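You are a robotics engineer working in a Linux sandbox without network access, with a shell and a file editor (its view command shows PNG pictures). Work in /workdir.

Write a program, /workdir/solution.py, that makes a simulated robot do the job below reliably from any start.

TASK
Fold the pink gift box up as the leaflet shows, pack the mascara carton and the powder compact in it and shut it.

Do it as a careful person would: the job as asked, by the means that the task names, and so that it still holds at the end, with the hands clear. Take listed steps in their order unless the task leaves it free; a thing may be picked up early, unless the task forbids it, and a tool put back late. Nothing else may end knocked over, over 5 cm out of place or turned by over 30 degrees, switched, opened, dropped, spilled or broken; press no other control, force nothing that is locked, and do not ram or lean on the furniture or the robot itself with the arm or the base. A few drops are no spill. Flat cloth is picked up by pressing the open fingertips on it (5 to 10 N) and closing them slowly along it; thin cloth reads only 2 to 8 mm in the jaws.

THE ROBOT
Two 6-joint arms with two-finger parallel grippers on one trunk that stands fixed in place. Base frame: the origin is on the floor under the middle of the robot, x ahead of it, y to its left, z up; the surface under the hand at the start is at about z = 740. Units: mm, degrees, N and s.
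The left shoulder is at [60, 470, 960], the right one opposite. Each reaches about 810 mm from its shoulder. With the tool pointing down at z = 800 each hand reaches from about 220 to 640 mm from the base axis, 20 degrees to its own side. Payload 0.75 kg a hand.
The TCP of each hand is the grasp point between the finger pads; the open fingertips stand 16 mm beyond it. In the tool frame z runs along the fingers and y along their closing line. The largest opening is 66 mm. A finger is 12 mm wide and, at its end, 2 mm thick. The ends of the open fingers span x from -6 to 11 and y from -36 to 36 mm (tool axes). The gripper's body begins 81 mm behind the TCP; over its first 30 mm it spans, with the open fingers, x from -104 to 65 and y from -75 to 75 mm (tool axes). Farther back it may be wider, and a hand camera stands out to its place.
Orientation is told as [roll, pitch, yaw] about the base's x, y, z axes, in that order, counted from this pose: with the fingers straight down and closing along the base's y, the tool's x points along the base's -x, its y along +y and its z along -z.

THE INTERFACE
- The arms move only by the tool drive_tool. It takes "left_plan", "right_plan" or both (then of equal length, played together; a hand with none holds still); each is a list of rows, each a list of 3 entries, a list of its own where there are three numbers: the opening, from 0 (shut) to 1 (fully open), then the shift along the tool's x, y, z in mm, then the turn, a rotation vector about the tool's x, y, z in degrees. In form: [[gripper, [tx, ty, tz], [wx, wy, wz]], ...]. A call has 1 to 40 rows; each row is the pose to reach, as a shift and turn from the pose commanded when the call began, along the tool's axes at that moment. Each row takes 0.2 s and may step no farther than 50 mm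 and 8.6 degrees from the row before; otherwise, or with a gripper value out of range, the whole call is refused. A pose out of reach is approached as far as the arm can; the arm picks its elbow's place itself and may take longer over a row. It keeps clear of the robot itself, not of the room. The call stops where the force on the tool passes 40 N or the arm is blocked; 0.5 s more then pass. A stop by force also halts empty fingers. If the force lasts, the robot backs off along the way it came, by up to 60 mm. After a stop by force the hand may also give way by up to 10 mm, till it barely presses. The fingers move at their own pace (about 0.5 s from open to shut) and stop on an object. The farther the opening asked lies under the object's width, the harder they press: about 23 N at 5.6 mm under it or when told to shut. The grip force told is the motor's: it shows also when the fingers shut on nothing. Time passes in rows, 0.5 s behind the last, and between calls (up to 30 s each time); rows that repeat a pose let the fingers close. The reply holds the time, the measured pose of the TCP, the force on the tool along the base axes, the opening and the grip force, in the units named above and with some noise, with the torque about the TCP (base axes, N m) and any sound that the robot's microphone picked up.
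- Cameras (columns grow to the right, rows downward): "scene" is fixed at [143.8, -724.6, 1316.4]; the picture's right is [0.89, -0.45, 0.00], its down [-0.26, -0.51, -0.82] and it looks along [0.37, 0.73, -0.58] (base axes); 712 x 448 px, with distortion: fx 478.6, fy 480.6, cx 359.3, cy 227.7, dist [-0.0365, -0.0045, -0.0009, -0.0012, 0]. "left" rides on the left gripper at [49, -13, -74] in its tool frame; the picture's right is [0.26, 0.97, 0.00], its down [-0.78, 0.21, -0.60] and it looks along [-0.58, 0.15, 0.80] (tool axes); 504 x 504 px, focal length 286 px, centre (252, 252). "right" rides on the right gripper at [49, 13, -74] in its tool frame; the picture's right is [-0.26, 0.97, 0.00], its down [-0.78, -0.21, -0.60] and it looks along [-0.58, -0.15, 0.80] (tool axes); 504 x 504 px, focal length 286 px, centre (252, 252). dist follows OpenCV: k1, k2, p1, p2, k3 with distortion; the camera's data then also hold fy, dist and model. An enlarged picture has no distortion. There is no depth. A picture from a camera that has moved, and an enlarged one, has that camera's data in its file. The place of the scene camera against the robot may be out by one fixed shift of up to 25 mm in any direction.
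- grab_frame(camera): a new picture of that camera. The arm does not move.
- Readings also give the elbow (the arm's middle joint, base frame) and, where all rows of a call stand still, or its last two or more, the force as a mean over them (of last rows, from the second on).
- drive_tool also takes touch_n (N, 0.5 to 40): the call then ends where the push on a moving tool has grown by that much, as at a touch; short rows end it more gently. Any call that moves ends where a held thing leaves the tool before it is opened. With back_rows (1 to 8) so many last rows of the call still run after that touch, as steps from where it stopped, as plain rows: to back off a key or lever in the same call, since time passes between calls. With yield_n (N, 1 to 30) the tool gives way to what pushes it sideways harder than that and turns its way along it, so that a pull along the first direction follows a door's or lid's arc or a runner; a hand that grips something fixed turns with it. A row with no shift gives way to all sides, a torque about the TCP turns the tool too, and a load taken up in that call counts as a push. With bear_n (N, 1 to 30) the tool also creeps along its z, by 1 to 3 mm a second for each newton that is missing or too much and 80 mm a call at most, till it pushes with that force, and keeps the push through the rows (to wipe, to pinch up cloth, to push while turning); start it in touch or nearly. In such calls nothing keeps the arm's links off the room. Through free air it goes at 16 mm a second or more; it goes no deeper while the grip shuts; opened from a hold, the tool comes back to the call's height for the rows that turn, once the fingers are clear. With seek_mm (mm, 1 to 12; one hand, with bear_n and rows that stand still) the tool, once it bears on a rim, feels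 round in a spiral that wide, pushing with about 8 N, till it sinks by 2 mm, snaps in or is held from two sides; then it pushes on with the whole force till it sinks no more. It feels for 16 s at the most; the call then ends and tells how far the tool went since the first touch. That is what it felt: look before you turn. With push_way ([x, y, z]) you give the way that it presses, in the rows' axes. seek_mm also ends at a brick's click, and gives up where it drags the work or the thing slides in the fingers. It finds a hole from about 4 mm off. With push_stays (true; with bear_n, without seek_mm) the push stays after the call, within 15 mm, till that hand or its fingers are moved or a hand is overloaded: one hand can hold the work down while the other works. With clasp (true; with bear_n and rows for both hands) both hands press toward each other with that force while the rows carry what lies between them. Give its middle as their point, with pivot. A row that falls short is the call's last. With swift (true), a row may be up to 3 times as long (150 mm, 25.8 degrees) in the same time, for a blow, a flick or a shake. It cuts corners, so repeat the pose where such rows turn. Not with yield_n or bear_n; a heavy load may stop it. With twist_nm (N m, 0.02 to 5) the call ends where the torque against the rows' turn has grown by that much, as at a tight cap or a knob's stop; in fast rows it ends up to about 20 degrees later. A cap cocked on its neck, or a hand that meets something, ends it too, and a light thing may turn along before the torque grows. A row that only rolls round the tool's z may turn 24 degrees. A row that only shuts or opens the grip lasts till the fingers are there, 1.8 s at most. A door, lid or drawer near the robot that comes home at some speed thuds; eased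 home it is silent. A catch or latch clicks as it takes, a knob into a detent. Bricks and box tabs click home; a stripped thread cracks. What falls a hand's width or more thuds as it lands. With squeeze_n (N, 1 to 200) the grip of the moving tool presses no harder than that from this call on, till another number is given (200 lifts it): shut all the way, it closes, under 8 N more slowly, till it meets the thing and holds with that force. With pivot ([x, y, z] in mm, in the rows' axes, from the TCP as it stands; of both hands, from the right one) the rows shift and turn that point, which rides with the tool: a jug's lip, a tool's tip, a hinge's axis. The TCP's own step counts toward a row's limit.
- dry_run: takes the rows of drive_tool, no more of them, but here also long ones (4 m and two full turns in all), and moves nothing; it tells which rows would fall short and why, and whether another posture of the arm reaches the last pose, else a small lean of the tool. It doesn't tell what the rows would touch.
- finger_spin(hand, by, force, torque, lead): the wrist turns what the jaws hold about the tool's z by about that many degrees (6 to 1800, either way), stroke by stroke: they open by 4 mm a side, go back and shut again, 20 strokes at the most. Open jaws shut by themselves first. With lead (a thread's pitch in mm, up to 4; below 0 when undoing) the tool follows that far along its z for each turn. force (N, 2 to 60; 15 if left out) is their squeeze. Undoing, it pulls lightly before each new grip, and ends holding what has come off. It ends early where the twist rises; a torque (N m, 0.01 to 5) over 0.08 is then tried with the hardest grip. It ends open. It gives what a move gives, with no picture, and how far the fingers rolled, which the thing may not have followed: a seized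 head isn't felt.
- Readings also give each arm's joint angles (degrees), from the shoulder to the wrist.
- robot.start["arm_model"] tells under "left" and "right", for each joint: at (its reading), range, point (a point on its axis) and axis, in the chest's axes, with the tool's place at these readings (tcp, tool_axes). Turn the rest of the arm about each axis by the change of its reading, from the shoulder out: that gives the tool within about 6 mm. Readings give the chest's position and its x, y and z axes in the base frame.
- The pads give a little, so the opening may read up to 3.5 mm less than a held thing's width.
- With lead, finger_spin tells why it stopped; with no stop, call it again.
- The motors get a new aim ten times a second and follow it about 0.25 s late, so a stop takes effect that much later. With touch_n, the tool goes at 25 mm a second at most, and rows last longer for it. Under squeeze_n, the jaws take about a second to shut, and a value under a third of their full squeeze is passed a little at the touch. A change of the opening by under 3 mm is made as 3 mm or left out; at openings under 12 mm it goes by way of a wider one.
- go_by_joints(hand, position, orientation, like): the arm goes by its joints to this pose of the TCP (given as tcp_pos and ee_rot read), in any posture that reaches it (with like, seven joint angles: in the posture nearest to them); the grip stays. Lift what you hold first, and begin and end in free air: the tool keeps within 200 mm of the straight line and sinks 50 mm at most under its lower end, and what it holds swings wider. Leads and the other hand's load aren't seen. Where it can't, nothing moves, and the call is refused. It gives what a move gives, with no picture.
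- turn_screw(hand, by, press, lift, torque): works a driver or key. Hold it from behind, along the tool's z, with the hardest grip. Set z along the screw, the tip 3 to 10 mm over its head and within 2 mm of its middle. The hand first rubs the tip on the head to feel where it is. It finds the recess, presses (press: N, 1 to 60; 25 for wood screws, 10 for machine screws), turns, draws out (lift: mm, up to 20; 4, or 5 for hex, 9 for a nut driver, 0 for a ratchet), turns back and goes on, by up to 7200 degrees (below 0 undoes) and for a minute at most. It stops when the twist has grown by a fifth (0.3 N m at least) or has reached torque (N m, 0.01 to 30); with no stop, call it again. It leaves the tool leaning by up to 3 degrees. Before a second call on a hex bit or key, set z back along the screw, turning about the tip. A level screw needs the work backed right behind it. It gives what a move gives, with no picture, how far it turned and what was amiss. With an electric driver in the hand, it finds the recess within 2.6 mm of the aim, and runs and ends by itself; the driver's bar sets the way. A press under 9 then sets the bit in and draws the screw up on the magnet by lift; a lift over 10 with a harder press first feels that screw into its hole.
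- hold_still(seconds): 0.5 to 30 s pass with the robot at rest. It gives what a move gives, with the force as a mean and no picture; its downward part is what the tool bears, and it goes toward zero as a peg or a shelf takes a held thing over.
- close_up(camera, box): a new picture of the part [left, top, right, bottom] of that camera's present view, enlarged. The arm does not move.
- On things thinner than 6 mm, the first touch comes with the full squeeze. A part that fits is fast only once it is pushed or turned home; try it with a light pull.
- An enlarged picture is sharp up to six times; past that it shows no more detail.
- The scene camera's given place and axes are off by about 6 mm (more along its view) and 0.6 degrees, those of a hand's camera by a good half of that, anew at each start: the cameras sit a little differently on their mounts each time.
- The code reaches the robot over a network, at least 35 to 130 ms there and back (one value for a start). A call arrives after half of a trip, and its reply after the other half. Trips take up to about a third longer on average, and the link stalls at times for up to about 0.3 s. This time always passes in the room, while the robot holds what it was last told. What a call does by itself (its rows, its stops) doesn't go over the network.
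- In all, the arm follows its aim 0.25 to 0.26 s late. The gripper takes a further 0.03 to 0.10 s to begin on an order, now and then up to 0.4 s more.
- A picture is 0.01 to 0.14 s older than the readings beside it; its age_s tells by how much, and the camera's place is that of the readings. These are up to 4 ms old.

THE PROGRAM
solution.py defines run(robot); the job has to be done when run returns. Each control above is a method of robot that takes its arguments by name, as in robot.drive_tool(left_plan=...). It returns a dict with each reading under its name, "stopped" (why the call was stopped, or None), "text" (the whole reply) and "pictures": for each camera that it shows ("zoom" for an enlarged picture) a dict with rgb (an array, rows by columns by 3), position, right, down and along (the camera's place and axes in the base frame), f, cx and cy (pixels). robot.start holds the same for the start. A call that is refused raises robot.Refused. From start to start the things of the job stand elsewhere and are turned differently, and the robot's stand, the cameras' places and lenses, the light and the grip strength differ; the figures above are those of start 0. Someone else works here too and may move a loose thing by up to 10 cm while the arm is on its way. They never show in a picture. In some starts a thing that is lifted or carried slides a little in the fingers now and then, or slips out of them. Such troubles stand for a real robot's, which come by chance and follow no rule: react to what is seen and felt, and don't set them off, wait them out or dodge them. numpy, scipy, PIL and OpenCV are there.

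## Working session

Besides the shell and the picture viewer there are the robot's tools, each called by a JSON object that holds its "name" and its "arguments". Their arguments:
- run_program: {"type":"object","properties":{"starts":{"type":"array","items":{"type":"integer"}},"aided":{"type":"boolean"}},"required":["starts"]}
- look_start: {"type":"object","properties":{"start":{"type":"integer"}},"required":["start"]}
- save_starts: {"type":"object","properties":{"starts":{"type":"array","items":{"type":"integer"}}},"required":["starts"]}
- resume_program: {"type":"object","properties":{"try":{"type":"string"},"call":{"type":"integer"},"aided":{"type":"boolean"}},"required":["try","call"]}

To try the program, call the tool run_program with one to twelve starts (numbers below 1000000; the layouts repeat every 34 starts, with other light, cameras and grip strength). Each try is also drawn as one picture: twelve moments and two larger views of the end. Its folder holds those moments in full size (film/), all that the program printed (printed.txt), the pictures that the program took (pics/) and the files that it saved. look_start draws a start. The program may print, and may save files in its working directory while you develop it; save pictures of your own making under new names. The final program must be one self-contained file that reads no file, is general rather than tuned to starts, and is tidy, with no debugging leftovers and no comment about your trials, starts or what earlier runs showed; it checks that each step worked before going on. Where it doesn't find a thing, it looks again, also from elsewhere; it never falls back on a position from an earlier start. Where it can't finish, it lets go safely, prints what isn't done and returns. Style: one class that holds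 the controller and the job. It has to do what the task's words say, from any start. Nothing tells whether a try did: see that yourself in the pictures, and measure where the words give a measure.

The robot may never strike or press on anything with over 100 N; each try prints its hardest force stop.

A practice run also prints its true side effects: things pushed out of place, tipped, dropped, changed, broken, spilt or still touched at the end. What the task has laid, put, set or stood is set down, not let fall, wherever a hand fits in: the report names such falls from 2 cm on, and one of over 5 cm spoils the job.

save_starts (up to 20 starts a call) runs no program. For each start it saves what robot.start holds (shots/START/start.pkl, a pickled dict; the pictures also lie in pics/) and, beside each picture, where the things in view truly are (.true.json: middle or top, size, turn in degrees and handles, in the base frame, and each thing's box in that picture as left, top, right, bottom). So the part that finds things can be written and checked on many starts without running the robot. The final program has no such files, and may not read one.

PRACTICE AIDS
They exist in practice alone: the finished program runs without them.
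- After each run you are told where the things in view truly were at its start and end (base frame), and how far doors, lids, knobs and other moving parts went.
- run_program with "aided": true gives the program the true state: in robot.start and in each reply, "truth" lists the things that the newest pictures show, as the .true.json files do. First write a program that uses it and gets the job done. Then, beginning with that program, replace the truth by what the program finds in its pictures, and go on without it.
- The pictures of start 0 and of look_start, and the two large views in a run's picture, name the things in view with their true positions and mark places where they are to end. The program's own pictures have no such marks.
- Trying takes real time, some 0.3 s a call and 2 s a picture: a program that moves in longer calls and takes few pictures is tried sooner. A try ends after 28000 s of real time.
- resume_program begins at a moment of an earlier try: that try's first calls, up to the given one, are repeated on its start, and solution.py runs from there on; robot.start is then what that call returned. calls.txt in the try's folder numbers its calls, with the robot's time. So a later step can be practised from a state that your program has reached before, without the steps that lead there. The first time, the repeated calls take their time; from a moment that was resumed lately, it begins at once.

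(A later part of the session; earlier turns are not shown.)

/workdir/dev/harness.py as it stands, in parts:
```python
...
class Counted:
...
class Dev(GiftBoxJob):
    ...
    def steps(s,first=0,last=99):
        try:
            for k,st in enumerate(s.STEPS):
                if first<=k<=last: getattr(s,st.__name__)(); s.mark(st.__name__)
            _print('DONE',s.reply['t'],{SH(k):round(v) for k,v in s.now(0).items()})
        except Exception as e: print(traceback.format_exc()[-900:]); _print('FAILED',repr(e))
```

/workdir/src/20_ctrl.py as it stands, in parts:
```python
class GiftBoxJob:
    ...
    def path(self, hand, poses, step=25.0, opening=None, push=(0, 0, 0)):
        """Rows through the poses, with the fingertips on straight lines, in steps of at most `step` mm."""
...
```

```bash
cd /workdir; cat src/39_move.py src/50_job.py
```

```text
    # ---------------------------------------------------------------- laying the work out

    def clear_place(self, place, reach):
        """The place, or one nearer to the robot, that leaves so much room on the far side of the box."""
        zone, inland = border(rectangle(-reach, 0, -140, 240)), distance_to(~self.table) > 15
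        for back in range(0, 60, 3):
            box = on_table(place[0] - back, place[1], 180)
            if not ((self.clearance < 4) & inland)[cells(carry(box, zone))].any():
                break
        return box

    def lies_at(self, goal, slack=1.0):
        change = inverse(goal) @ self.box
        return (np.abs([*change[:2, 3], heading(change)]) < slack * np.array([4.5, 8, 2.5])).all()

    def route(self, goal):
        """Close poses from the blank's place to the goal; where something is in the way, it backs off first."""
        edge = np.concatenate([carry(folded(name, self.angles), border(np.array(PANELS[name][3]))) for name in PANELS])

        def between(first, last):
            distance = np.linalg.norm(carry(last, MIDDLE) - carry(first, MIDDLE))
            count = int(max(distance / 6, abs(heading(inverse(first) @ last)) / 1.5)) + 1
            return [blend(first, last, k / count, MIDDLE) for k in range(1, count + 1)]

        def room(poses):
            return min(self.clearance[cells(carry(box, edge))].min() for box in poses)
        wanted, options = min(12, room([self.box, goal]) - 2), []
        for back in sorted(((x, y) for x in range(0, -200, -10) for y in range(0, 90, 15)), key=np.linalg.norm):
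            stops = [self.box, pose((*back, 0)) @ self.box, pose((*back, 0)) @ goal, goal]
            poses = [self.box] + [box for first, last in zip(stops, stops[1:]) for box in between(first, last)]
            options.append((room(poses[::2]), poses))
            if options[-1][0] >= wanted:
                break
        return max(options, key=lambda option: option[0])[1]

    def can_press(self, hand, points):
        """Whether the hand, leaning toward its own side, can press on the blank at each of the points."""
        wrists = points + (0, SIDE[hand] * 105, 0)
        reach = np.linalg.norm((wrists - self.arms[hand].chain.points[0])[..., :2], axis=-1)
        room = (self.clearance[cells(points)] > 55) & ((self.clearance[cells(wrists)] > 25) | (hand == "left"))
        return room & (reach < 570) & (points[..., 0] > PLATFORM_EDGE + 115) & self.table[cells(points - 20 * X)]

    def plan_drag(self, goal):
        """Spots for the hands to press on, and the part of the way to the goal that they can take the blank."""
        spots = np.array([(u, v, 0) for u in (0, -55, 55) for v in (-155, -95, -40, 30, 95, 160, 215)]
                         + [(u, v, 0) for u in (-108, 108) for v in (-95, -30, 30, 95)], float)
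        poses = [box for box in self.route(goal) if abs(heading(inverse(self.box) @ box)) < 46]
        tracks = np.array([carry(box, spots) for box in poses])
        left, right = (self.can_press(hand, tracks) for hand in HANDS)
        apart = tracks[:, :, None, 1] - tracks[:, None, :, 1] > 125
        runs = np.cumprod(left[:, :, None] & right[:, None, :] & apart, axis=0).sum(0)
        oddness = (np.abs(np.linalg.norm(spots[:, None] - spots, axis=2) - 310)
                   + np.add.outer(*[np.abs(spots[:, 0]) + np.abs(spots[:, 1] - 53) / 4] * 2))
        first, second = np.unravel_index(np.argmax(runs - oddness / 200), runs.shape)
        if abs(heading(inverse(self.box) @ goal)) > 1.8 and runs[first, second] >= min(len(poses), 8):
            return {"left": spots[first], "right": spots[second]}, poses[:runs[first, second]]
        poses = self.route(pose(carry(goal, MIDDLE) - carry(self.box, MIDDLE)) @ self.box)
        tracks = np.array([carry(box, spots) for box in poses])
        runs = np.array([np.cumprod(self.can_press(hand, tracks), axis=0).sum(0) for hand in HANDS])
        hand, spot = np.unravel_index(np.argmax(runs - np.linalg.norm(spots - MIDDLE, axis=1) / 60), runs.shape)
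        if runs[hand, spot] < 2:
            raise self.Stuck("the flat box can't be slid to where both hands reach it")
        return {HANDS[hand]: spots[spot]}, poses[:runs[hand, spot]]

    def drag(self, goal):
        """Presses on the blank and slides it toward the goal; it takes both hands to turn it."""
        spots, poses = self.plan_drag(goal)
        tracks = {hand: np.array([carry(box, spot) for box in poses]) for hand, spot in spots.items()}
        steps = {hand: np.diff(track, axis=0) for hand, track in tracks.items()}
        longest = np.max([np.linalg.norm(step, axis=1, keepdims=True) for step in steps.values()], axis=0) + 0.01
        paths = {}
        for hand in HANDS:
            if hand not in spots:
                self.withdraw(hand)
        for hand, track in sorted(tracks.items(), reverse=True):
            self.hold(hand, track[0, :2], (-90 * SIDE[hand], -26, 0), 0.0, 10, on_table(0, 0, 0))
            shares = steps[hand] / longest
            downs = np.maximum(5, 13 * np.linalg.norm(shares, axis=1))
            paths[hand] = [(pose(point - track[0]) @ self.arms[hand].aim, 0.0, down * (0.5 * share - Z))
                           for point, share, down in zip(track[1:], shares, downs)]
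        starts = {hand: self.error(hand) for hand in paths}
        self.play(paths)
        self.settle(starts, (1, 1, 0))
        self.play({hand: [(self.arms[hand].aim, 0.0, 0 * Z)] + self.path(hand, [pose(10 * Z) @ self.arms[hand].aim], 4)
                   for hand in paths})
        self.box = poses[-1]
        self.withdraw("left")
        self.look("right")

    def bring(self, goal):
        self.insist("the box isn't in its place", lambda: self.lies_at(goal), lambda attempt: self.drag(goal), 12)

    def take_front(self):
        """Takes the tray by its double front wall; tells whether that is pressed flat, as it is with its tabs in."""
        self.go("left", self.put((0, -63.2, 26), (0, 0, 0)), 34.0)
        self.grip("left", 0.0)
        return 5 < self.width("left") < 11

    def slide(self, goal):
        """Slides the tray to the goal by its front wall."""
        def once(attempt):
            self.take_front()
            self.move("left", pose(Z) @ goal @ inverse(self.box) @ self.arms["left"].aim, step=8)
            self.box = goal
            self.grip("left", 34.0)
            self.withdraw("left")
            self.look("right")
        self.insist("the tray isn't in its place", lambda: self.lies_at(goal), once)

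    # ---------------------------------------------------------------- handling the two things

    def grasps(self, name, frame, headings, leans):
        """The stances that can take the thing where it lies in the frame, those with most room around them first."""
        thing, found = THINGS[name], []
        others = [covered(place, THINGS[other].outline) for other, place in self.things.items() if other != name]
        gaps = distance_to(np.any(others, axis=0))
        for stance in ((facing, lean, 0) for facing in headings for lean in leans):
            tool = self.put((0, 0, 3), stance, frame=frame)
            joints = self.reaches("left", tool)
            if joints is None or self.reaches("left", pose(105 * Z) @ tool) is None:
                continue
            body = carry(tool, BODY)
            room = self.clearance[cells(body - 0.3 * np.outer(body[:, 2] - TABLE, X))].min()
            fingers = carry(tool, [TIP + (0, side * (thing.width / 2 + 10), 0) for side in (1, -1)])
            cost = (max(0, 30 - room) + 4 * max(0, PLATFORM_EDGE + 60 - body[:, 0].min()) + 0.6 * abs(stance[1])
                    + 5 * max(0, 16 - gaps[cells(fingers)].min()) + 0.05 * abs(joints[5]))
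            found.append((cost, stance))
        return [stance for _, stance in sorted(found)]

    def transfer(self, name, goal, level, headings, attempt):
        """Takes a thing with the left hand and sets it down on the goal, which is so high above the table."""
        thing, hand = THINGS[name], "left"
        self.find_thing(name)
        frame = self.things[name]
        choices = [(stance, back[0]) for stance in self.grasps(name, frame, range(0, 360, 30 if thing.round else 180), (0, -12, 12, -22, 22))
                   if (back := self.grasps(name, goal, headings, stance[1:2]))]
        if not choices:
            raise self.Stuck(f"the {name} is out of reach")
        stance, last = choices[attempt // 2 % len(choices)]
        opening = min(OPEN, thing.width + (10 if self.in_box(frame) else 24))
        self.go(hand, self.put((0, 0, 70), stance, frame=frame), OPEN, 90)
        seen, score = self.spot_thing(name, self.shoot(hand))
        change = inverse(frame) @ seen
        twist = 0 if thing.round else wrapped(2 * heading(change)) / 2
        print("near", name, score, change[:2, 3], twist, stance, last)
        if score < 0.3 or np.linalg.norm(change[:2, 3]) > 15 or abs(twist) > 15:
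            return
        frame = self.things[name] = slid(frame, (*change[:2, 3], twist))
        low = 3.5 + 0.1 * abs(stance[1])
        self.move(hand, *[self.put((0, 0, z + BOARD * self.in_box(frame)), stance, frame=frame) for z in (55, low)], step=10, opening=opening)
        if np.linalg.norm(self.error(hand)) > 7:
            raise self.Halted("the hand didn't get down to it")
        self.grip(hand, 0.0, squeeze_n=8)
        self.grip(hand, 0.0)
        if self.width(hand) < 12:
            raise self.Halted("the fingers shut on nothing")
        self.carrying, source = True, self.arms[hand].aim
        try:
            self.set_down(self.put((0, 0, level + low - 0.5), last, frame=goal))
            self.things[name] = goal
        except self.Halted as reason:
            print(f"the {name} wasn't set down: {reason}")
            self.grip(hand, 0.0)
            if self.width(hand) > 12:
                self.set_down(source)
        self.carrying = False
        self.grip(hand, OPEN, squeeze_n=200)
        self.find_thing(name)

    def set_down(self, target):
        self.go("left", pose(9 * Z) @ target, 0.0, 90)
        self.move("left", target, step=2)
        self.carrying = False
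        self.grip("left", min(OPEN, self.width("left") + 10))
        self.move("left", pose(75 * Z) @ target, step=12)

    def clear_the_way(self, goal):
        """Sets a thing aside if it lies where the box will be slid or folded."""
        needed = covered(on_table(*FRONT_AT, 180), rectangle(-110, 110, -220, 300))
        for box in self.route(goal)[::3] + [on_table(*SIDES_AT, 180)]:
            needed |= covered(box, OUTLINE)
        gaps = distance_to(needed)
        for name, thing in THINGS.items():
            def aside(attempt):
                others = [covered(self.things[other], THINGS[other].outline) for other in THINGS if other != name]
                reach = np.linalg.norm((MAP - self.arms["left"].chain.points[0])[..., :2], axis=-1)
                free = ((gaps > 14) & (distance_to(np.any(others, axis=0)) > 22) & (self.clearance > 10)
                        & (distance_to(~self.table) > 10) & (MAP[..., 0] > PLATFORM_EDGE + 100))
                wish = np.linalg.norm(MAP - self.things[name][:3, 3], axis=-1) + 3 * np.maximum(reach, 540)
                place, _ = best_match(free - wish / 50000, lambda points: inside(1.1 * thing.outline, points),
                                      [0] if thing.round else range(0, 180, 15))
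                self.transfer(name, place, 0.0, range(0, 360, 30 if thing.round else 180), attempt)
            self.insist(f"the {name} is in the way", lambda: gaps[covered(self.things[name], thing.outline)].min() > 7, aside, 6)

    def pack(self, name):
        thing = THINGS[name]

        def packed():
            corners = carry(inverse(self.box) @ self.things[name], border(thing.outline))
            return (np.abs(corners[:, :2] - (0, 2)) < (70, 53)).all()

        def once(attempt):
            goal = self.box @ pose((*thing.spot, 0))
            self.transfer(name, goal, BOARD, (thing.heading, thing.heading + 180), attempt)
        self.insist(f"the {name} isn't packed", packed, once, 6)

    # ---------------------------------------------------------------- the job

    def lay_out(self):
        for hand in HANDS:
            self.anchor(hand)
        self.map_table(self.survey())
        self.mark('mapped')
        goal = self.clear_place(SIDES_AT, 176)
        self.clear_the_way(goal)
        self.bring(goal)
        self.survey()

    def fold_sides(self):
        self.bring(self.clear_place(SIDES_AT, 176))
        self.fold_up("far side", (-136.4, 50), IN_FRONT, 85, (160, 165))
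        self.bring(self.clear_place(SIDES_AT, 126))
        self.fold_up("near side", (136.4, 50), IN_FRONT, 85, (160, 165))

    def fold_ears(self):
        self.bring(self.clear_place(FRONT_AT, 150))
        for side in ("far", "near"):
            self.fold_ear("right", f"{side} back ear", lambda: self.hold("left", *IN_FRONT), 85, 154)
        self.withdraw("left")
        for side in ("far", "near"):
            self.fold_ear("left", f"{side} front ear", lambda: self.hold("right", *BEHIND), 85, 151)

    def fold_front(self):
        self.insist("the front wall isn't up", lambda: self.angles["front wall"] > 35, self.raise_front, len(LIFT_PUSHES))
        self.mark('wall')
        self.clicks = 0
        self.insist("the inner wall's tabs aren't in their slots", lambda: self.angles["inner wall"] > 90, self.roll_front, 2)

    def fold_lid_flaps(self):
        self.slide(self.clear_place(WINGS_AT, 158))
        for side in ("far", "near"):
            self.fold_ear("right", f"{side} back ear", lambda: self.press_front(18), 85, 154)
        self.mark('refolded')
        for side, sign in (("far", -1), ("near", 1)):
            self.fold_up(f"{side} wing", (sign * 123.3, 198), ((-sign * 35, 146), (90, -24, 0), OPEN, 25), 85, (160, 165), (0, -25, 0))
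        self.mark('wings')
        self.fold_up("flap", (0, 290), ((0, 146), (90, -24, 0), OPEN, 25), 52, (108, 114), (0, 0, 25))

    def pack_both(self):
        self.withdraw("right")
        for name in THINGS:
            self.pack(name)

    def shut(self):
        self.slide(self.clear_place(LID_AT, 110))
        self.take_front()
        self.raise_lid()
        self.grip("left", 34.0)
        self.mark('raised')
        self.close_lid()
        self.withdraw("left")
        self.look("right", "lid", "back wall")

    STEPS = (lay_out, fold_sides, fold_ears, fold_front, fold_lid_flaps, pack_both, shut)
```

```bash
cd /workdir; cat src/40_fold.py
```

```text
    # ---------------------------------------------------------------- folding single panels

    def finger_at(self, hand, stance, finger):
        """Where in the box frame the place is that `put` would have set on its point."""
        return carry(inverse(self.box) @ self.tool(hand) @ inverse(self.put((0, 0, 0), stance, finger)) @ self.box,
                     (0, 0, 0))

    def upright(self, hand, outward, tilt):
        """The stance, and the finger, that sets the inner face of an open finger against an edge facing outward."""
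        facing = np.degrees(np.arctan2(outward[1], outward[0]))
        toward_shoulder = inverse(self.box)[:2, :2] @ (-1, SIDE[hand])
        sign = 1 if np.linalg.det([toward_shoulder, outward[:2]]) > 0 else -1
        if abs(outward[0]) > 0.7:
            sign = -sign
        return (facing - 90 * sign, 0, sign * tilt), sign * OPEN / 2

    def lift(self, hand, hinge, spot, angle, force):
        """Raises a flat panel by the friction of a finger that pushes against its free edge, so that it stays ajar."""
        outward = np.array([*PANELS[hinge][2], 0])
        edge, inward = np.array([*spot, 0]), -self.way(*outward)
        stance, finger = self.upright(hand, outward, 5)

        def at(point):
            return self.put(point, stance, finger)
        above = at(edge + 5 * outward + 7 * Z)
        self.go(hand, above, OPEN)
        for down in (5, 8, 11):
            rows = self.path(hand, [above, at(edge + 5 * outward)], 3)
            self.play({hand: rows + [(rows[-1][0], OPEN, -down * Z)]})
            table = self.finger_at(hand, stance, finger)[2] * Z
            self.play({hand: [(at(edge + away * outward + table), OPEN, share * inward - down * Z)
                              for away, share in ((4, 1), (2, 2), (0, 3), (-1, 4), (-1, 5))]})
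            if self.finger_at(hand, stance, finger)[2] < table[2] + 1.3:
                break
        self.play({hand: [(at(edge - outward + table), OPEN, force * inward - share * down * Z) for share in (1, 0.6, 0.2)]})
        self.note("edge", down, table[2], self.finger_at(hand, stance, finger) - edge)
        folds = [folded(hinge, {**self.angles, hinge: angle * share ** 2}) for share in np.linspace(0, 1, 25)[1:]]
        self.play({hand: [(at(carry(fold, edge)), OPEN, -force * self.way(*unit(outward + fold[:3, :3] @ outward)))
                          for fold in folds]})
        self.note("top", self.finger_at(hand, stance, finger) - carry(folds[-1], edge))
        self.move(hand, at(carry(folds[-1], edge + 8 * outward)), at(edge + 10 * outward + 45 * Z), step=6)
        self.angles[hinge] = 0.2 * angle
        self.see([self.shoot(hand)], [hinge])

    def push_over(self, hand, hinge, spot, angle, lean):
        """Hooks a finger behind a panel that stands ajar, bends it to the angle and lets the crease take a set."""
        outward = np.array([*PANELS[hinge][2], 0])
        edge, first = np.array([*spot, 0]), min(self.angles[hinge], 45)
        stance, finger = self.upright(hand, outward, 10)
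        rows = []
        for raised in np.linspace(first, angle, int((angle - first) / 5) + 2):
            fold = folded(hinge, {**self.angles, hinge: raised})
            along = fold[:3, :3] @ outward
            below = unit(-Z - 0.25 * outward) if raised < 76 else -along
            tip = carry(fold, edge) + 11 * below
            tip = tip - below * min(0, tip[2] - 0.5) / below[2] if tip[2] < 0.5 else tip
            leaning = stance + np.interp(raised, (25, 80), (0, 1)) * np.array(lean)
            rows.append((self.put(tip, leaning, finger), OPEN, -np.interp(raised, (30, 60), (6, 0)) * self.way(*along)))
        self.go(hand, pose(self.way(*(8 * outward))) @ rows[0][0], OPEN, 30 if first < 30 else 75)
        self.move(hand, rows[0][0], step=3)
        self.play({hand: rows})
        self.settle({hand: 0})
        self.report(hand, 'over')
        self.wait(5)
        self.move(hand, *[row[0] for row in rows[:len(rows) // 3:-3]], step=12)
        self.angles[hinge] = SET * angle

    def fold_up(self, hinge, spot, hold, least, angles, lean=(0, 0, 0)):
        """Folds a panel up from the table with the right hand, till it stays at the least angle or more."""
        bends = iter(np.r_[angles, [angles[-1]] * 20])

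        def once(attempt):
            self.hold("left", *hold)
            if self.angles[hinge] < AJAR:
                self.lift("right", hinge, spot, 40, LIFT_PUSHES[attempt])
            if self.angles[hinge] >= AJAR:
                self.push_over("right", hinge, spot, next(bends), lean)
                self.look("right", hinge)
        self.insist(f"the {hinge} isn't folded up", lambda: self.angles[hinge] >= least, once, len(LIFT_PUSHES))

    def fold_ear(self, hand, name, hold, least, angle):
        """Bends an ear in from outside, till it stays at the least angle or more."""
        sign, end = np.sign(PANELS[name][3][0])
        stance = (90 * SIDE[hand], -23, 0)

        def once(attempt):
            hold()
            arc = [self.against(name, {name: turned}, (sign * 104, end * 110), stance, 0.0)
                   for turned in np.linspace(self.angles[name] - 15, angle + 5 * attempt, 20)]
            self.go(hand, arc[0], 0.0)
            self.move(hand, *arc, step=8)
            self.report(hand, 'over')
            self.wait(5)
            self.move(hand, *[self.against(name, {name: turned}, (sign * 104, end * 110), stance, 0.0)
                              for turned in np.linspace(angle, 55, 10)], step=10)
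            self.angles[name] = SET * angle
            self.look(hand, name, PANELS[name][0])
        self.insist(f"the {name} isn't folded in", lambda: self.angles[name] >= least, once)

    # ---------------------------------------------------------------- the front wall

    def hook(self, along, height, tilt):
        return self.put((0, along, height), (0, 0, -tilt), -25)

    def raise_front(self, attempt):
        """Gets a finger under the inner wall's edge, and raises the front wall so that it stays slanting."""
        hand = "left"
        self.hold("right", *BEHIND)
        if self.angles["wall top"] + self.angles["front wall"] < AJAR:
            self.lift(hand, "wall top", (0, -181.4), 62, LIFT_PUSHES[attempt])
            if self.angles["wall top"] < AJAR:
                return
        arc = [self.hook(-66.6 - radius * np.cos(np.radians(wall)), 1.5 + radius * np.sin(np.radians(wall)), 38)
               for wall, radius in np.linspace((0, 106), (100, 88), 21)]
        self.go(hand, self.hook(-188, 1.5, 38), 50.0, 30)
        self.move(hand, *arc, step=6)
        self.report(hand, 'wall up')
        self.wait(4)
        self.move(hand, *arc[:7:-2], self.hook(-190, 70, 38), step=15)
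        self.angles["front wall"] = 48.0
        self.look(hand, "front wall", "wall top")

    def roll_front(self, attempt):
        """Rolls the inner wall over the front ears, and pinches and presses it till its tabs are in their slots."""
        hand = "left"

        def row(wall, curl, tilt, opening=None):
            top = np.interp(curl, (0, 57, 88, 114, 142), (0, 40, 71, 92, 96))
            angles = {**self.angles, "front wall": wall, "wall top": top, "inner wall": curl - top}
            tip = carry(folded("inner wall", angles), (0, -121.6 - np.interp(curl, (60, 160), (40, 53)), 0))
            if opening is None:
                opening = float(np.clip((tip[1] + 69) / np.cos(np.radians(tilt)), 14, OPEN))
            return self.put(tip, (0, 0, -tilt), opening / 2), opening, 0 * Z

        def pinch(tilt, height=24):
            return self.put((0, -68.1 + self.width(hand) / 2, height), (0, 0, -tilt))
        self.hold("right", *BEHIND)
        curl = self.angles["wall top"] + self.angles["inner wall"]
        if curl < 70:
            rows = [row(wall, np.interp(wall, (50, 88), (curl, 35)), np.interp(wall, (40, 88), (45, 30)), 14)
                    for wall in np.linspace(35, 88, 13)]
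        else:
            rows = [(self.put(carry(folded("front wall", {"front wall": wall}), (0, -106, 0)), (0, 0, -25), -OPEN / 2),
                     OPEN, 0 * Z) for wall in np.linspace(30, 89, 13)]
        self.go(hand, pose(self.way(0, -20, 0)) @ rows[0][0], rows[0][1], 110)
        self.move(hand, rows[0][0], step=10)
        self.play({hand: rows + [row(89, curl, 25) for curl in range(40 if curl < 70 else 88, 107, 6)]})
        self.report(hand, 'over')
        self.play({hand: [row(89, curl, np.interp(curl, (106, 160), (25, 0))) for curl in range(110, 161, 5)]})
        self.report(hand, 'down')
        self.play({hand: [(pinch(0), 0.0, 0 * Z)] * 5})
        self.report(hand, 'pinch')
        for tilt in (8, -6, 6, -6, 8, -8):
            if self.width(hand) < 11:
                break
            self.move(hand, pinch(tilt), step=3)
            self.report(hand, 'rock')
        self.move(hand, pinch(-3), step=3)
        self.report(hand, 'back')
        self.play({hand: [(pinch(-3, height), 0.0, -down * Z) for height, down in np.linspace((24, 5), (10, 18), 10)]},
                  squeeze_n=10)
        self.report(hand, 'slid')
        self.wait(3)
        self.play({hand: [(pinch(0, 14), 0.0, 0 * Z)] * 2})
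        self.grip(hand, 34.0, squeeze_n=200)
        self.report(hand, 'open')
        self.angles.update({"front wall": 89.5, "wall top": 80.0, "inner wall": 100.0, "near side": 89.0, "far side": 89.0,
                            "near front ear": 90.0, "far front ear": 90.0, })
        self.leave("right")
        self.withdraw(hand)
        self.look("right", "front wall")
        self.mark('rolled')
        self.seat_tabs()

    def press_front(self, force):
        """Presses on top of the double front wall, unless the left hand does so already."""
        if not self.arms["left"].push.any():
            top = self.put((0, -57, 59), (90, -15, 0))
            self.go("left", pose(6 * Z) @ top, 0.0)
            self.play({"left": [(top, 0.0, -down * Z) for down in np.linspace(0, force, 8)]})

    def seat_tabs(self):
        self.press_front(24)
        self.report("left", 'top')
        self.wait(4)
        self.leave("left")

    # ---------------------------------------------------------------- the lid

    def behind_lid(self, wall, along):
        return self.against("lid", {"back wall": wall, "lid": 0}, (0, 121.5 + along), (0, 0, 45), 14.0, -7.0)

    def raise_lid(self):
        """Takes the flap and raises the back wall by it, then pushes it upright, so that the lid stays slanting."""
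        hand = "right"

        def at(wall):
            flap = np.interp(wall, (25, 58), (self.angles["flap"], 50))
            point = carry(folded("flap", {"back wall": wall, "lid": 0, "flap": flap}), (0, 263, BOARD / 2))
            return self.put(point, (0, 0, 90 - wall - flap))
        self.go(hand, pose(-40 * at(0)[:3, 2]) @ at(0), 30.0)
        self.move(hand, at(0), step=8)
        self.grip(hand, 0.0)
        self.move(hand, *[at(wall) for wall in np.linspace(0, 58, 20)[1:]], step=12)
        self.wait(3)
        self.move(hand, *[at(wall) for wall in np.linspace(58, 34, 6)[1:]], step=15)
        self.grip(hand, 34.0)
        self.move(hand, pose(-45 * at(34)[:3, 2]) @ at(34), step=12)
        self.report(hand, 'let go')
        arc = [self.behind_lid(wall, 100) for wall in np.linspace(12, 93, 24)]
        self.move(hand, self.put((0, 305, 150), (0, 0, 30)), self.put((0, 295, 45), (0, 0, 40)), opening=14.0)
        self.move(hand, *arc, step=15)
        self.report(hand, 'upright')
        self.wait(4)
        self.move(hand, *arc[:4:-2], step=18)
        self.report(hand, 'let go')

    def close_lid(self):
        """Bends the lid over with one hand, and tucks the flap in with the other."""
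        pusher, tucker = "right", "left"

        def on_lid(lid):
            tip = carry(folded("lid", {"back wall": 90, "lid": lid}), (0, 161.5, 0))
            tilt = np.interp(lid, (55, 75), (45, 35))
            opening = float(np.clip((70 - tip[1]) / np.cos(np.radians(tilt)), 14, OPEN))
            return self.put(tip, (0, 0, tilt), -opening / 2), opening, 0 * Z

        def on_flap(lid, flap, gap=0.0):
            angles = {"back wall": 90, "lid": lid, "flap": flap}
            return self.against("flap", angles, (0, 269), (90, -48, 0), 0.0, gap=gap), 0.0, 0 * Z

        self.go(tucker, self.put((0, -80, 48), (90, -48, 0)), 0.0, 90)
        self.move(tucker, self.put((0, -71, 48), (90, -48, 0)), step=4)
        self.move(pusher, *[self.behind_lid(wall, np.interp(wall, (45, 88), (100, 40))) for wall in np.linspace(30, 90, 18)], step=12)
        self.report(pusher, 'upright')
        self.play({pusher: [on_lid(lid) for lid in np.linspace(4, 58, 15)]})
        self.report(pusher, 'over')
        flap = self.angles["flap"]
        self.move(tucker, self.put((0, -115, 70), (90, -48, 0)), self.put((0, -110, 135), (90, -48, 0)), on_flap(58, flap, 14)[0], step=12)
        self.play({tucker: [on_flap(58, angle) for angle in np.linspace(flap - 15, 108, 16)]})
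        self.report(tucker, 'flap in')
        lids = np.linspace(60, 74, 8)
        self.play({tucker: [on_flap(lid, 108) for lid in lids], pusher: [on_lid(lid) for lid in lids]})
        self.report(tucker, 'tucked')
        self.move(tucker, pose(self.way(0, -25, 15)) @ self.arms[tucker].aim, self.put((0, -75, 115), (90, -30, 0)), self.put((0, -40, 105), (90, -20, 0)), step=8)
        self.play({tucker: [(self.put((0, -42, z), (90, -20, 0)), 0.0, -down * Z) for z, down in np.linspace((98, 0), (62, 4), 10)]})
        self.report(tucker, 'home')
        self.wait(5)
        self.move(pusher, pose(self.way(0, 30, 40)) @ self.arms[pusher].aim, step=8)
        self.move(tucker, pose(60 * Z) @ self.arms[tucker].aim, step=6)
        self.angles.update({"back wall": 89.0, "lid": 90.0, "flap": 88.0, "near wing": 90.0, "far wing": 90.0})
```

```bash
cd /workdir; sed -i 's/"far front ear": 90.0, })/"far front ear": 90.0})/' src/40_fold.py
cat > solution.py <<'E'
import sys; sys.path.insert(0,'/workdir/dev')
from harness import *
def run(robot): Dev(Counted(robot)).steps(0,9)
E
```

```text
(no output)
```

{"name": "run_program", "arguments": {"starts": [22,12,31,23,26], "aided": true}}

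```text
start 22: the program ran to its end; ended at 534 s after 291 calls; force stops 1, the hardest at 40 N; side effects: none; picture: runs/047_start22/film.png
truly, at the start (base frame, mm): pink gift box middle [246.0, 44.0, 741.0], turned -173.0 degrees; mascara carton middle [479.0, 247.0, 749.0], turned 98.0 degrees; pink gift box inside top [246.0, 43.0, 743.0], turned -173.0 degrees; powder compact middle [334.0, 294.0, 749.0], turned -16.0 degrees; pink gift box back wall middle [257.0, -49.0, 741.0], turned to -0.0 degrees (shut 90.0, open 0.0); pink gift box left side middle [354.0, 57.0, 741.0], turned to -0.0 degrees (shut 90.0, open 0.0); pink gift box left back ear middle [365.0, -35.0, 741.0], turned to 0.0 degrees (shut 90.0, open 0.0); pink gift box front wall middle [235.0, 138.0, 741.0], turned to -0.0 degrees (shut 90.0, open 0.0); pink gift box left front ear middle [343.0, 149.0, 741.0], turned to -0.0 degrees (shut 90.0, open 0.0); pink gift box lid middle [267.0, -138.0, 741.0], turned to -0.0 degrees (shut 90.0, open 0.0); pink gift box right back ear middle [149.0, -60.0, 741.0], turned to 0.0 degrees (shut 90.0, open 0.0); pink gift box wall top middle [231.0, 169.0, 741.0], turned to -0.0 degrees (shut 90.0, open 0.0); pink gift box left lid wing middle [364.0, -129.0, 741.0], turned to 0.0 degrees (shut 90.0, open 0.0); yellow square bead middle [356.0, 460.0, 752.0], turned -90.0 degrees; pink square bead middle [406.0, 460.0, 752.0], turned -90.0 degrees; charm ring middle [406.0, 510.0, 762.0], turned -90.0 degrees
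truly, at the end (base frame, mm): pink gift box middle [342.0, -39.0, 742.0], turned 139.0 degrees; mascara carton middle [479.0, 247.0, 749.0], turned 98.0 degrees; pink gift box inside top [341.0, -41.0, 743.0], turned 139.0 degrees; powder compact middle [334.0, 294.0, 749.0], turned -16.0 degrees; pink gift box left back ear middle [341.0, -161.0, 769.0], turned to 0.6 degrees (shut 90.0, open 0.0); pink gift box back wall middle [280.0, -111.0, 742.0], turned to -0.0 degrees (shut 90.0, open 0.0); pink gift box lid middle [222.0, -178.0, 742.0], turned to -0.0 degrees (shut 90.0, open 0.0); pink gift box right back ear middle [210.0, -39.0, 769.0], turned to -39.4 degrees (shut 90.0, open 0.0); pink gift box left lid wing middle [294.0, -244.0, 742.0], turned to 0.1 degrees (shut 90.0, open 0.0); pink gift box left side middle [402.0, -91.0, 769.0], turned to 94.1 degrees (shut 90.0, open 0.0); pink gift box right side middle [280.0, 14.0, 769.0], turned to 89.9 degrees (shut 90.0, open 0.0); pink gift box right lid wing middle [146.0, -117.0, 742.0], turned to 0.0 degrees (shut 90.0, open 0.0); pink gift box lid flap middle [167.0, -242.0, 742.0], turned to 0.7 degrees (shut 90.0, open 0.0); pink gift box left front ear middle [472.0, -40.0, 770.0], turned to -42.1 degrees (shut 90.0, open 0.0); pink gift box right front ear middle [322.0, 91.0, 769.0], turned to -39.6 degrees (shut 90.0, open 0.0); gold flat bead middle [306.0, 460.0, 750.0], turned -90.0 degrees
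truly, parts that move: pink gift box back wall turns from 90 (shut) to 0 (open) degrees: -0 at the start, -6 to -0 on the way, -0 at the end; pink gift box left side turns from 90 (shut) to 0 (open) degrees: -0 at the start, -0 to 160.6 on the way, 94.1 at the end; pink gift box left back ear turns from 90 (shut) to 0 (open) degrees: 0 at the start, -76.5 to 1.4 on the way, 0.6 at the end; pink gift box front wall turns from 90 (shut) to 0 (open) degrees: -0 at the start, -0 to 10.4 on the way, 0.4 at the end; pink gift box left front ear turns from 90 (shut) to 0 (open) degrees: -0 at the start, -77 to 0.1 on the way, -42.1 at the end; pink gift box lid turns from 90 (shut) to 0 (open) degrees: -0 at the start, -3.5 to 0.1 on the way, -0 at the end; pink gift box right back ear turns from 90 (shut) to 0 (open) degrees: 0 at the start, -71.7 to 0 on the way, -39.4 at the end; pink gift box wall top turns from 90 (shut) to 0 (open) degrees: -0 at the start, -0 to 1.2 on the way, 1.1 at the end
FAILED Stuck("the far back ear isn't folded in")

start 12: the program ran to its end; ended at 740 s after 377 calls; force stops 1, the hardest at 42 N; side effects: giftbox is still touched; giftbox front is still touched; giftbox roll is still touched; giftbox inner is still touched; giftbox right front ear is still touched; picture: runs/047_start12/film.png
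truly, at the start (base frame, mm): pink gift box middle [432.0, -116.0, 741.0], turned -14.0 degrees; mascara carton middle [589.0, 249.0, 749.0], turned -123.0 degrees; pink gift box inside top [432.0, -115.0, 743.0], turned -14.0 degrees; powder compact middle [307.0, 116.0, 749.0], turned 120.0 degrees; pink gift box front wall middle [409.0, -208.0, 741.0], turned to -0.0 degrees (shut 90.0, open 0.0); pink gift box wall top middle [401.0, -238.0, 741.0], turned to -0.0 degrees (shut 90.0, open 0.0); pink gift box left side middle [326.0, -90.0, 741.0], turned to -0.0 degrees (shut 90.0, open 0.0); pink gift box left front ear middle [303.0, -180.0, 741.0], turned to -0.0 degrees (shut 90.0, open 0.0); pink gift box inner wall middle [394.0, -267.0, 741.0], turned to -0.0 degrees (shut 90.0, open 0.0); pink gift box back wall middle [454.0, -25.0, 741.0], turned to -0.0 degrees (shut 90.0, open 0.0); pink gift box right side middle [538.0, -143.0, 741.0], turned to -0.0 degrees (shut 90.0, open 0.0); pink gift box right front ear middle [515.0, -233.0, 741.0], turned to -0.0 degrees (shut 90.0, open 0.0); pink gift box left back ear middle [348.0, 0.0, 741.0], turned to 0.0 degrees (shut 90.0, open 0.0); pink gift box right back ear middle [560.0, -53.0, 741.0], turned to 0.0 degrees (shut 90.0, open 0.0); pink gift box lid middle [476.0, 61.0, 741.0], turned to -0.0 degrees (shut 90.0, open 0.0); pink gift box left lid wing middle [382.0, 88.0, 741.0], turned to 0.0 degrees (shut 90.0, open 0.0)
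truly, at the end (base frame, mm): pink gift box middle [287.0, -82.0, 782.0], turned -123.0 degrees; mascara carton middle [589.0, 249.0, 749.0], turned -123.0 degrees; pink gift box inside top [288.0, -82.0, 783.0], turned -123.0 degrees; powder compact middle [308.0, 225.0, 749.0], turned 60.0 degrees; pink gift box front wall middle [215.0, -27.0, 799.0], turned to 30.9 degrees (shut 90.0, open 0.0); pink gift box right side middle [254.0, -135.0, 842.0], turned to 89.7 degrees (shut 90.0, open 0.0); pink gift box wall top middle [198.0, -7.0, 814.0], turned to 0.2 degrees (shut 90.0, open 0.0); pink gift box right front ear middle [178.0, -112.0, 856.0], turned to -63.6 degrees (shut 90.0, open 0.0); pink gift box inner wall middle [180.0, 13.0, 829.0], turned to -0.2 degrees (shut 90.0, open 0.0); pink gift box left side middle [334.0, -10.0, 772.0], turned to 89.9 degrees (shut 90.0, open 0.0); pink gift box left front ear middle [268.0, 50.0, 769.0], turned to -30.8 degrees (shut 90.0, open 0.0); pink gift box right back ear middle [335.0, -172.0, 831.0], turned to 31.9 degrees (shut 90.0, open 0.0); pink gift box back wall middle [365.0, -134.0, 779.0], turned to 2.6 degrees (shut 90.0, open 0.0); pink gift box left back ear middle [382.0, -72.0, 780.0], turned to 68.8 degrees (shut 90.0, open 0.0); pink gift box right lid wing middle [397.0, -254.0, 827.0], turned to -1.1 degrees (shut 90.0, open 0.0); pink gift box lid middle [442.0, -179.0, 786.0], turned to 7.5 degrees (shut 90.0, open 0.0)
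truly, parts that move: pink gift box front wall turns from 90 (shut) to 0 (open) degrees: -0 at the start, -0 to 32.4 on the way, 30.9 at the end; pink gift box wall top turns from 90 (shut) to 0 (open) degrees: -0 at the start, -2.5 to 3.6 on the way, 0.2 at the end; pink gift box left side turns from 90 (shut) to 0 (open) degrees: -0 at the start, -0 to 159.3 on the way, 89.9 at the end; pink gift box left front ear turns from 90 (shut) to 0 (open) degrees: -0 at the start, -72.9 to 0.1 on the way, -30.8 at the end; pink gift box inner wall turns from 90 (shut) to 0 (open) degrees: -0 at the start, -2 to 3.1 on the way, -0.2 at the end; pink gift box back wall turns from 90 (shut) to 0 (open) degrees: -0 at the start, -11 to 14.4 on the way, 2.6 at the end; pink gift box right side turns from 90 (shut) to 0 (open) degrees: -0 at the start, -0 to 158.2 on the way, 89.7 at the end; pink gift box right front ear turns from 90 (shut) to 0 (open) degrees: -0 at the start, -70.6 to -0 on the way, -63.6 at the end
FAILED Stuck("the near back ear isn't folded in")

start 31: the program ran to its end; ended at 399 s after 220 calls; force stops 1, the hardest at 52 N; side effects: giftbox inner is still touched; giftbox left side is still touched; picture: runs/047_start31/film.png
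truly, at the start (base frame, mm): pink gift box middle [386.0, -6.0, 741.0], turned -179.0 degrees; mascara carton middle [551.0, 197.0, 749.0], turned 11.0 degrees; pink gift box inside top [386.0, -8.0, 743.0], turned -179.0 degrees; powder compact middle [409.0, 224.0, 749.0], turned 161.0 degrees; pink gift box inner wall middle [383.0, 149.0, 741.0], turned to -0.0 degrees (shut 90.0, open 0.0); pink gift box wall top middle [383.0, 119.0, 741.0], turned to -0.0 degrees (shut 90.0, open 0.0); pink gift box front wall middle [384.0, 88.0, 741.0], turned to -0.0 degrees (shut 90.0, open 0.0); pink gift box back wall middle [388.0, -100.0, 741.0], turned to -0.0 degrees (shut 90.0, open 0.0); pink gift box right side middle [277.0, -8.0, 741.0], turned to -0.0 degrees (shut 90.0, open 0.0); pink gift box right back ear middle [279.0, -101.0, 741.0], turned to 0.0 degrees (shut 90.0, open 0.0); pink gift box right front ear middle [275.0, 84.0, 741.0], turned to -0.0 degrees (shut 90.0, open 0.0); pink gift box left front ear middle [493.0, 89.0, 741.0], turned to -0.0 degrees (shut 90.0, open 0.0); pink gift box lid middle [390.0, -189.0, 741.0], turned to -0.0 degrees (shut 90.0, open 0.0); pink gift box left side middle [495.0, -4.0, 741.0], turned to -0.0 degrees (shut 90.0, open 0.0); pink gift box left back ear middle [497.0, -96.0, 741.0], turned to 0.0 degrees (shut 90.0, open 0.0); pink gift box right lid wing middle [292.0, -194.0, 741.0], turned to 0.0 degrees (shut 90.0, open 0.0)
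truly, at the end (base frame, mm): pink gift box middle [292.0, -293.0, 827.0], turned -64.0 degrees; mascara carton middle [551.0, 197.0, 749.0], turned 11.0 degrees; powder compact middle [409.0, 224.0, 749.0], turned 161.0 degrees; pink gift box left back ear middle [322.0, -328.0, 949.0], turned to 1.7 degrees (shut 90.0, open 0.0); pink gift box left side middle [257.0, -275.0, 911.0], turned to 73.2 degrees (shut 90.0, open 0.0); pink gift box back wall middle [359.0, -347.0, 866.0], turned to -0.7 degrees (shut 90.0, open 0.0); pink gift box left lid wing middle [405.0, -358.0, 992.0], turned to 0.1 degrees (shut 90.0, open 0.0); pink gift box left front ear middle [197.0, -214.0, 891.0], turned to -42.0 degrees (shut 90.0, open 0.0); pink gift box lid middle [422.0, -397.0, 904.0], turned to -0.4 degrees (shut 90.0, open 0.0); pink gift box front wall middle [230.0, -235.0, 787.0], turned to -10.4 degrees (shut 90.0, open 0.0); pink gift box right side middle [290.0, -345.0, 760.0], turned to 92.1 degrees (shut 90.0, open 0.0); pink gift box wall top middle [213.0, -214.0, 773.0], turned to -6.2 degrees (shut 90.0, open 0.0); pink gift box right back ear middle [353.0, -403.0, 780.0], turned to -38.4 degrees (shut 90.0, open 0.0); pink gift box inner wall middle [200.0, -190.0, 759.0], turned to -5.7 degrees (shut 90.0, open 0.0); pink gift box right lid wing middle [444.0, -438.0, 818.0], turned to 1.4 degrees (shut 90.0, open 0.0); pink gift box right front ear middle [232.0, -304.0, 708.0], turned to -38.5 degrees (shut 90.0, open 0.0)
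truly, parts that move: pink gift box inner wall turns from 90 (shut) to 0 (open) degrees: -0 at the start, -5.7 to 2.4 on the way, -5.7 at the end; pink gift box wall top turns from 90 (shut) to 0 (open) degrees: -0 at the start, -6.2 to 3.1 on the way, -6.2 at the end; pink gift box front wall turns from 90 (shut) to 0 (open) degrees: -0 at the start, -12.4 to 18.1 on the way, -10.4 at the end; pink gift box back wall turns from 90 (shut) to 0 (open) degrees: -0 at the start, -5.3 to 0.3 on the way, -0.7 at the end; pink gift box right side turns from 90 (shut) to 0 (open) degrees: -0 at the start, -0 to 158.4 on the way, 92.1 at the end; pink gift box right back ear turns from 90 (shut) to 0 (open) degrees: 0 at the start, -70.2 to 0 on the way, -38.4 at the end; pink gift box right front ear turns from 90 (shut) to 0 (open) degrees: -0 at the start, -70.2 to -0 on the way, -38.5 at the end; pink gift box left front ear turns from 90 (shut) to 0 (open) degrees: -0 at the start, -77 to -0 on the way, -42 at the end
FAILED Stuck("the far back ear isn't folded in")

start 23: the program ran to its end; ended at 565 s after 298 calls; force stops 0; side effects: giftbox is still touched; picture: runs/047_start23/film.png
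truly, at the start (base frame, mm): pink gift box middle [453.0, -105.0, 741.0], turned 124.0 degrees; mascara carton middle [627.0, 163.0, 749.0], turned -5.0 degrees; pink gift box inside top [451.0, -106.0, 743.0], turned 124.0 degrees; powder compact middle [348.0, 150.0, 749.0], turned -143.0 degrees; pink gift box left back ear middle [437.0, -247.0, 741.0], turned to 0.0 degrees (shut 90.0, open 0.0); pink gift box back wall middle [375.0, -158.0, 741.0], turned to -0.0 degrees (shut 90.0, open 0.0); pink gift box left side middle [514.0, -196.0, 741.0], turned to -0.0 degrees (shut 90.0, open 0.0); pink gift box left lid wing middle [353.0, -290.0, 741.0], turned to 0.0 degrees (shut 90.0, open 0.0); pink gift box lid middle [301.0, -207.0, 741.0], turned to -0.0 degrees (shut 90.0, open 0.0); pink gift box left front ear middle [590.0, -144.0, 741.0], turned to -0.0 degrees (shut 90.0, open 0.0); pink gift box right back ear middle [315.0, -66.0, 741.0], turned to 0.0 degrees (shut 90.0, open 0.0); pink gift box front wall middle [531.0, -52.0, 741.0], turned to -0.0 degrees (shut 90.0, open 0.0); pink gift box lid flap middle [231.0, -254.0, 741.0], turned to 0.0 degrees (shut 90.0, open 0.0); pink gift box right lid wing middle [244.0, -128.0, 741.0], turned to 0.0 degrees (shut 90.0, open 0.0); pink gift box right side middle [392.0, -14.0, 741.0], turned to -0.0 degrees (shut 90.0, open 0.0); pink gift box wall top middle [557.0, -35.0, 741.0], turned to -0.0 degrees (shut 90.0, open 0.0)
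truly, at the end (base frame, mm): pink gift box middle [383.0, -41.0, 741.0], turned 179.0 degrees; mascara carton middle [627.0, 163.0, 749.0], turned -5.0 degrees; pink gift box inside top [383.0, -43.0, 743.0], turned 179.0 degrees; powder compact middle [350.0, 223.0, 749.0], turned -173.0 degrees; pink gift box front wall middle [386.0, 53.0, 742.0], turned to 0.8 degrees (shut 90.0, open 0.0); pink gift box wall top middle [386.0, 84.0, 742.0], turned to 0.1 degrees (shut 90.0, open 0.0); pink gift box inner wall middle [387.0, 114.0, 743.0], turned to 0.0 degrees (shut 90.0, open 0.0); pink gift box right front ear middle [287.0, 47.0, 770.0], turned to -38.8 degrees (shut 90.0, open 0.0); pink gift box right side middle [303.0, -39.0, 769.0], turned to 92.9 degrees (shut 90.0, open 0.0); pink gift box left side middle [463.0, -43.0, 769.0], turned to 94.3 degrees (shut 90.0, open 0.0); pink gift box left front ear middle [484.0, 41.0, 770.0], turned to -42.0 degrees (shut 90.0, open 0.0); pink gift box back wall middle [381.0, -136.0, 741.0], turned to -0.0 degrees (shut 90.0, open 0.0); pink gift box left back ear middle [460.0, -136.0, 769.0], turned to 0.9 degrees (shut 90.0, open 0.0); pink gift box right back ear middle [283.0, -125.0, 770.0], turned to -38.8 degrees (shut 90.0, open 0.0); pink gift box lid middle [379.0, -225.0, 742.0], turned to 0.0 degrees (shut 90.0, open 0.0); pink gift box right lid wing middle [281.0, -225.0, 742.0], turned to 0.1 degrees (shut 90.0, open 0.0)
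truly, parts that move: pink gift box left back ear turns from 90 (shut) to 0 (open) degrees: 0 at the start, -76.9 to 1.2 on the way, 0.9 at the end; pink gift box back wall turns from 90 (shut) to 0 (open) degrees: -0 at the start, -0 to 0.2 on the way, -0 at the end; pink gift box left side turns from 90 (shut) to 0 (open) degrees: -0 at the start, -0 to 160.6 on the way, 94.3 at the end; pink gift box left lid wing turns from 90 (shut) to 0 (open) degrees: 0 at the start, 0 to 0.1 on the way, 0.1 at the end; pink gift box lid turns from 90 (shut) to 0 (open) degrees: -0 at the start, -0.3 to 0.1 on the way, 0 at the end; pink gift box left front ear turns from 90 (shut) to 0 (open) degrees: -0 at the start, -76.9 to -0 on the way, -42 at the end; pink gift box right back ear turns from 90 (shut) to 0 (open) degrees: 0 at the start, -70.7 to 0 on the way, -38.8 at the end; pink gift box front wall turns from 90 (shut) to 0 (open) degrees: -0 at the start, -0 to 0.9 on the way, 0.8 at the end
FAILED Stuck("the far back ear isn't folded in")

start 26: the program ran to its end; ended at 763 s after 352 calls; force stops 1, the hardest at 40 N; side effects: giftbox is still touched; giftbox front is still touched; giftbox right front ear is still touched; picture: runs/047_start26/film.png
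truly, at the start (base frame, mm): pink gift box middle [402.0, -263.0, 741.0], turned 160.0 degrees; mascara carton middle [445.0, 82.0, 749.0], turned 180.0 degrees; pink gift box inside top [401.0, -264.0, 743.0], turned 160.0 degrees; powder compact middle [297.0, 9.0, 749.0], turned 60.0 degrees; pink gift box left back ear middle [473.0, -386.0, 741.0], turned to 0.0 degrees (shut 90.0, open 0.0); pink gift box left side middle [505.0, -299.0, 741.0], turned to -0.0 degrees (shut 90.0, open 0.0); pink gift box back wall middle [370.0, -351.0, 741.0], turned to -0.0 degrees (shut 90.0, open 0.0); pink gift box left lid wing middle [431.0, -471.0, 741.0], turned to 0.0 degrees (shut 90.0, open 0.0); pink gift box lid middle [340.0, -435.0, 741.0], turned to -0.0 degrees (shut 90.0, open 0.0); pink gift box left front ear middle [536.0, -212.0, 741.0], turned to -0.0 degrees (shut 90.0, open 0.0); gift box leaflet middle [706.0, -289.0, 873.0], turned -74.0 degrees; pink gift box front wall middle [434.0, -174.0, 741.0], turned to -0.0 degrees (shut 90.0, open 0.0); pink gift box right back ear middle [268.0, -313.0, 741.0], turned to 0.0 degrees (shut 90.0, open 0.0); pink gift box right side middle [299.0, -226.0, 741.0], turned to -0.0 degrees (shut 90.0, open 0.0); pink gift box wall top middle [444.0, -145.0, 741.0], turned to -0.0 degrees (shut 90.0, open 0.0); pink gift box right lid wing middle [247.0, -405.0, 741.0], turned to 0.0 degrees (shut 90.0, open 0.0)
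truly, at the end (base frame, mm): pink gift box middle [296.0, -44.0, 777.0], turned -126.0 degrees; mascara carton middle [548.0, 101.0, 749.0], turned 15.0 degrees; pink gift box inside top [298.0, -45.0, 777.0], turned -126.0 degrees; powder compact middle [616.0, 130.0, 749.0], turned -120.0 degrees; pink gift box back wall middle [364.0, -93.0, 741.0], turned to 32.0 degrees (shut 90.0, open 0.0); pink gift box right back ear middle [317.0, -123.0, 769.0], turned to 100.9 degrees (shut 90.0, open 0.0); pink gift box left back ear middle [385.0, -42.0, 767.0], turned to 85.1 degrees (shut 90.0, open 0.0); pink gift box right side middle [261.0, -118.0, 800.0], turned to 92.0 degrees (shut 90.0, open 0.0); pink gift box left side middle [356.0, 15.0, 800.0], turned to 86.9 degrees (shut 90.0, open 0.0); pink gift box lid middle [437.0, -145.0, 742.0], turned to -0.1 degrees (shut 90.0, open 0.0); pink gift box front wall middle [231.0, 2.0, 827.0], turned to 1.9 degrees (shut 90.0, open 0.0); pink gift box right lid wing middle [382.0, -226.0, 742.0], turned to 0.2 degrees (shut 90.0, open 0.0); pink gift box left lid wing middle [496.0, -67.0, 742.0], turned to 1.4 degrees (shut 90.0, open 0.0); pink gift box left front ear middle [291.0, 59.0, 849.0], turned to 4.6 degrees (shut 90.0, open 0.0); pink gift box right front ear middle [193.0, -81.0, 848.0], turned to -18.4 degrees (shut 90.0, open 0.0); pink gift box wall top middle [210.0, 17.0, 844.0], turned to 0.2 degrees (shut 90.0, open 0.0)
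truly, parts that move: pink gift box left back ear turns from 90 (shut) to 0 (open) degrees: 0 at the start, -76.5 to 147.4 on the way, 85.1 at the end; pink gift box left side turns from 90 (shut) to 0 (open) degrees: -0 at the start, -0 to 160.5 on the way, 86.9 at the end; pink gift box back wall turns from 90 (shut) to 0 (open) degrees: -0 at the start, -8.8 to 32.8 on the way, 32 at the end; pink gift box left lid wing turns from 90 (shut) to 0 (open) degrees: 0 at the start, 0 to 1.4 on the way, 1.4 at the end; pink gift box lid turns from 90 (shut) to 0 (open) degrees: -0 at the start, -0.1 to 14.1 on the way, -0.1 at the end; pink gift box left front ear turns from 90 (shut) to 0 (open) degrees: -0 at the start, -76.5 to 4.6 on the way, 4.6 at the end; pink gift box front wall turns from 90 (shut) to 0 (open) degrees: -0 at the start, -0 to 10.9 on the way, 1.9 at the end; pink gift box right back ear turns from 90 (shut) to 0 (open) degrees: 0 at the start, -70.3 to 172 on the way, 100.9 at the end
FAILED Stuck("the far front ear isn't folded in")
```

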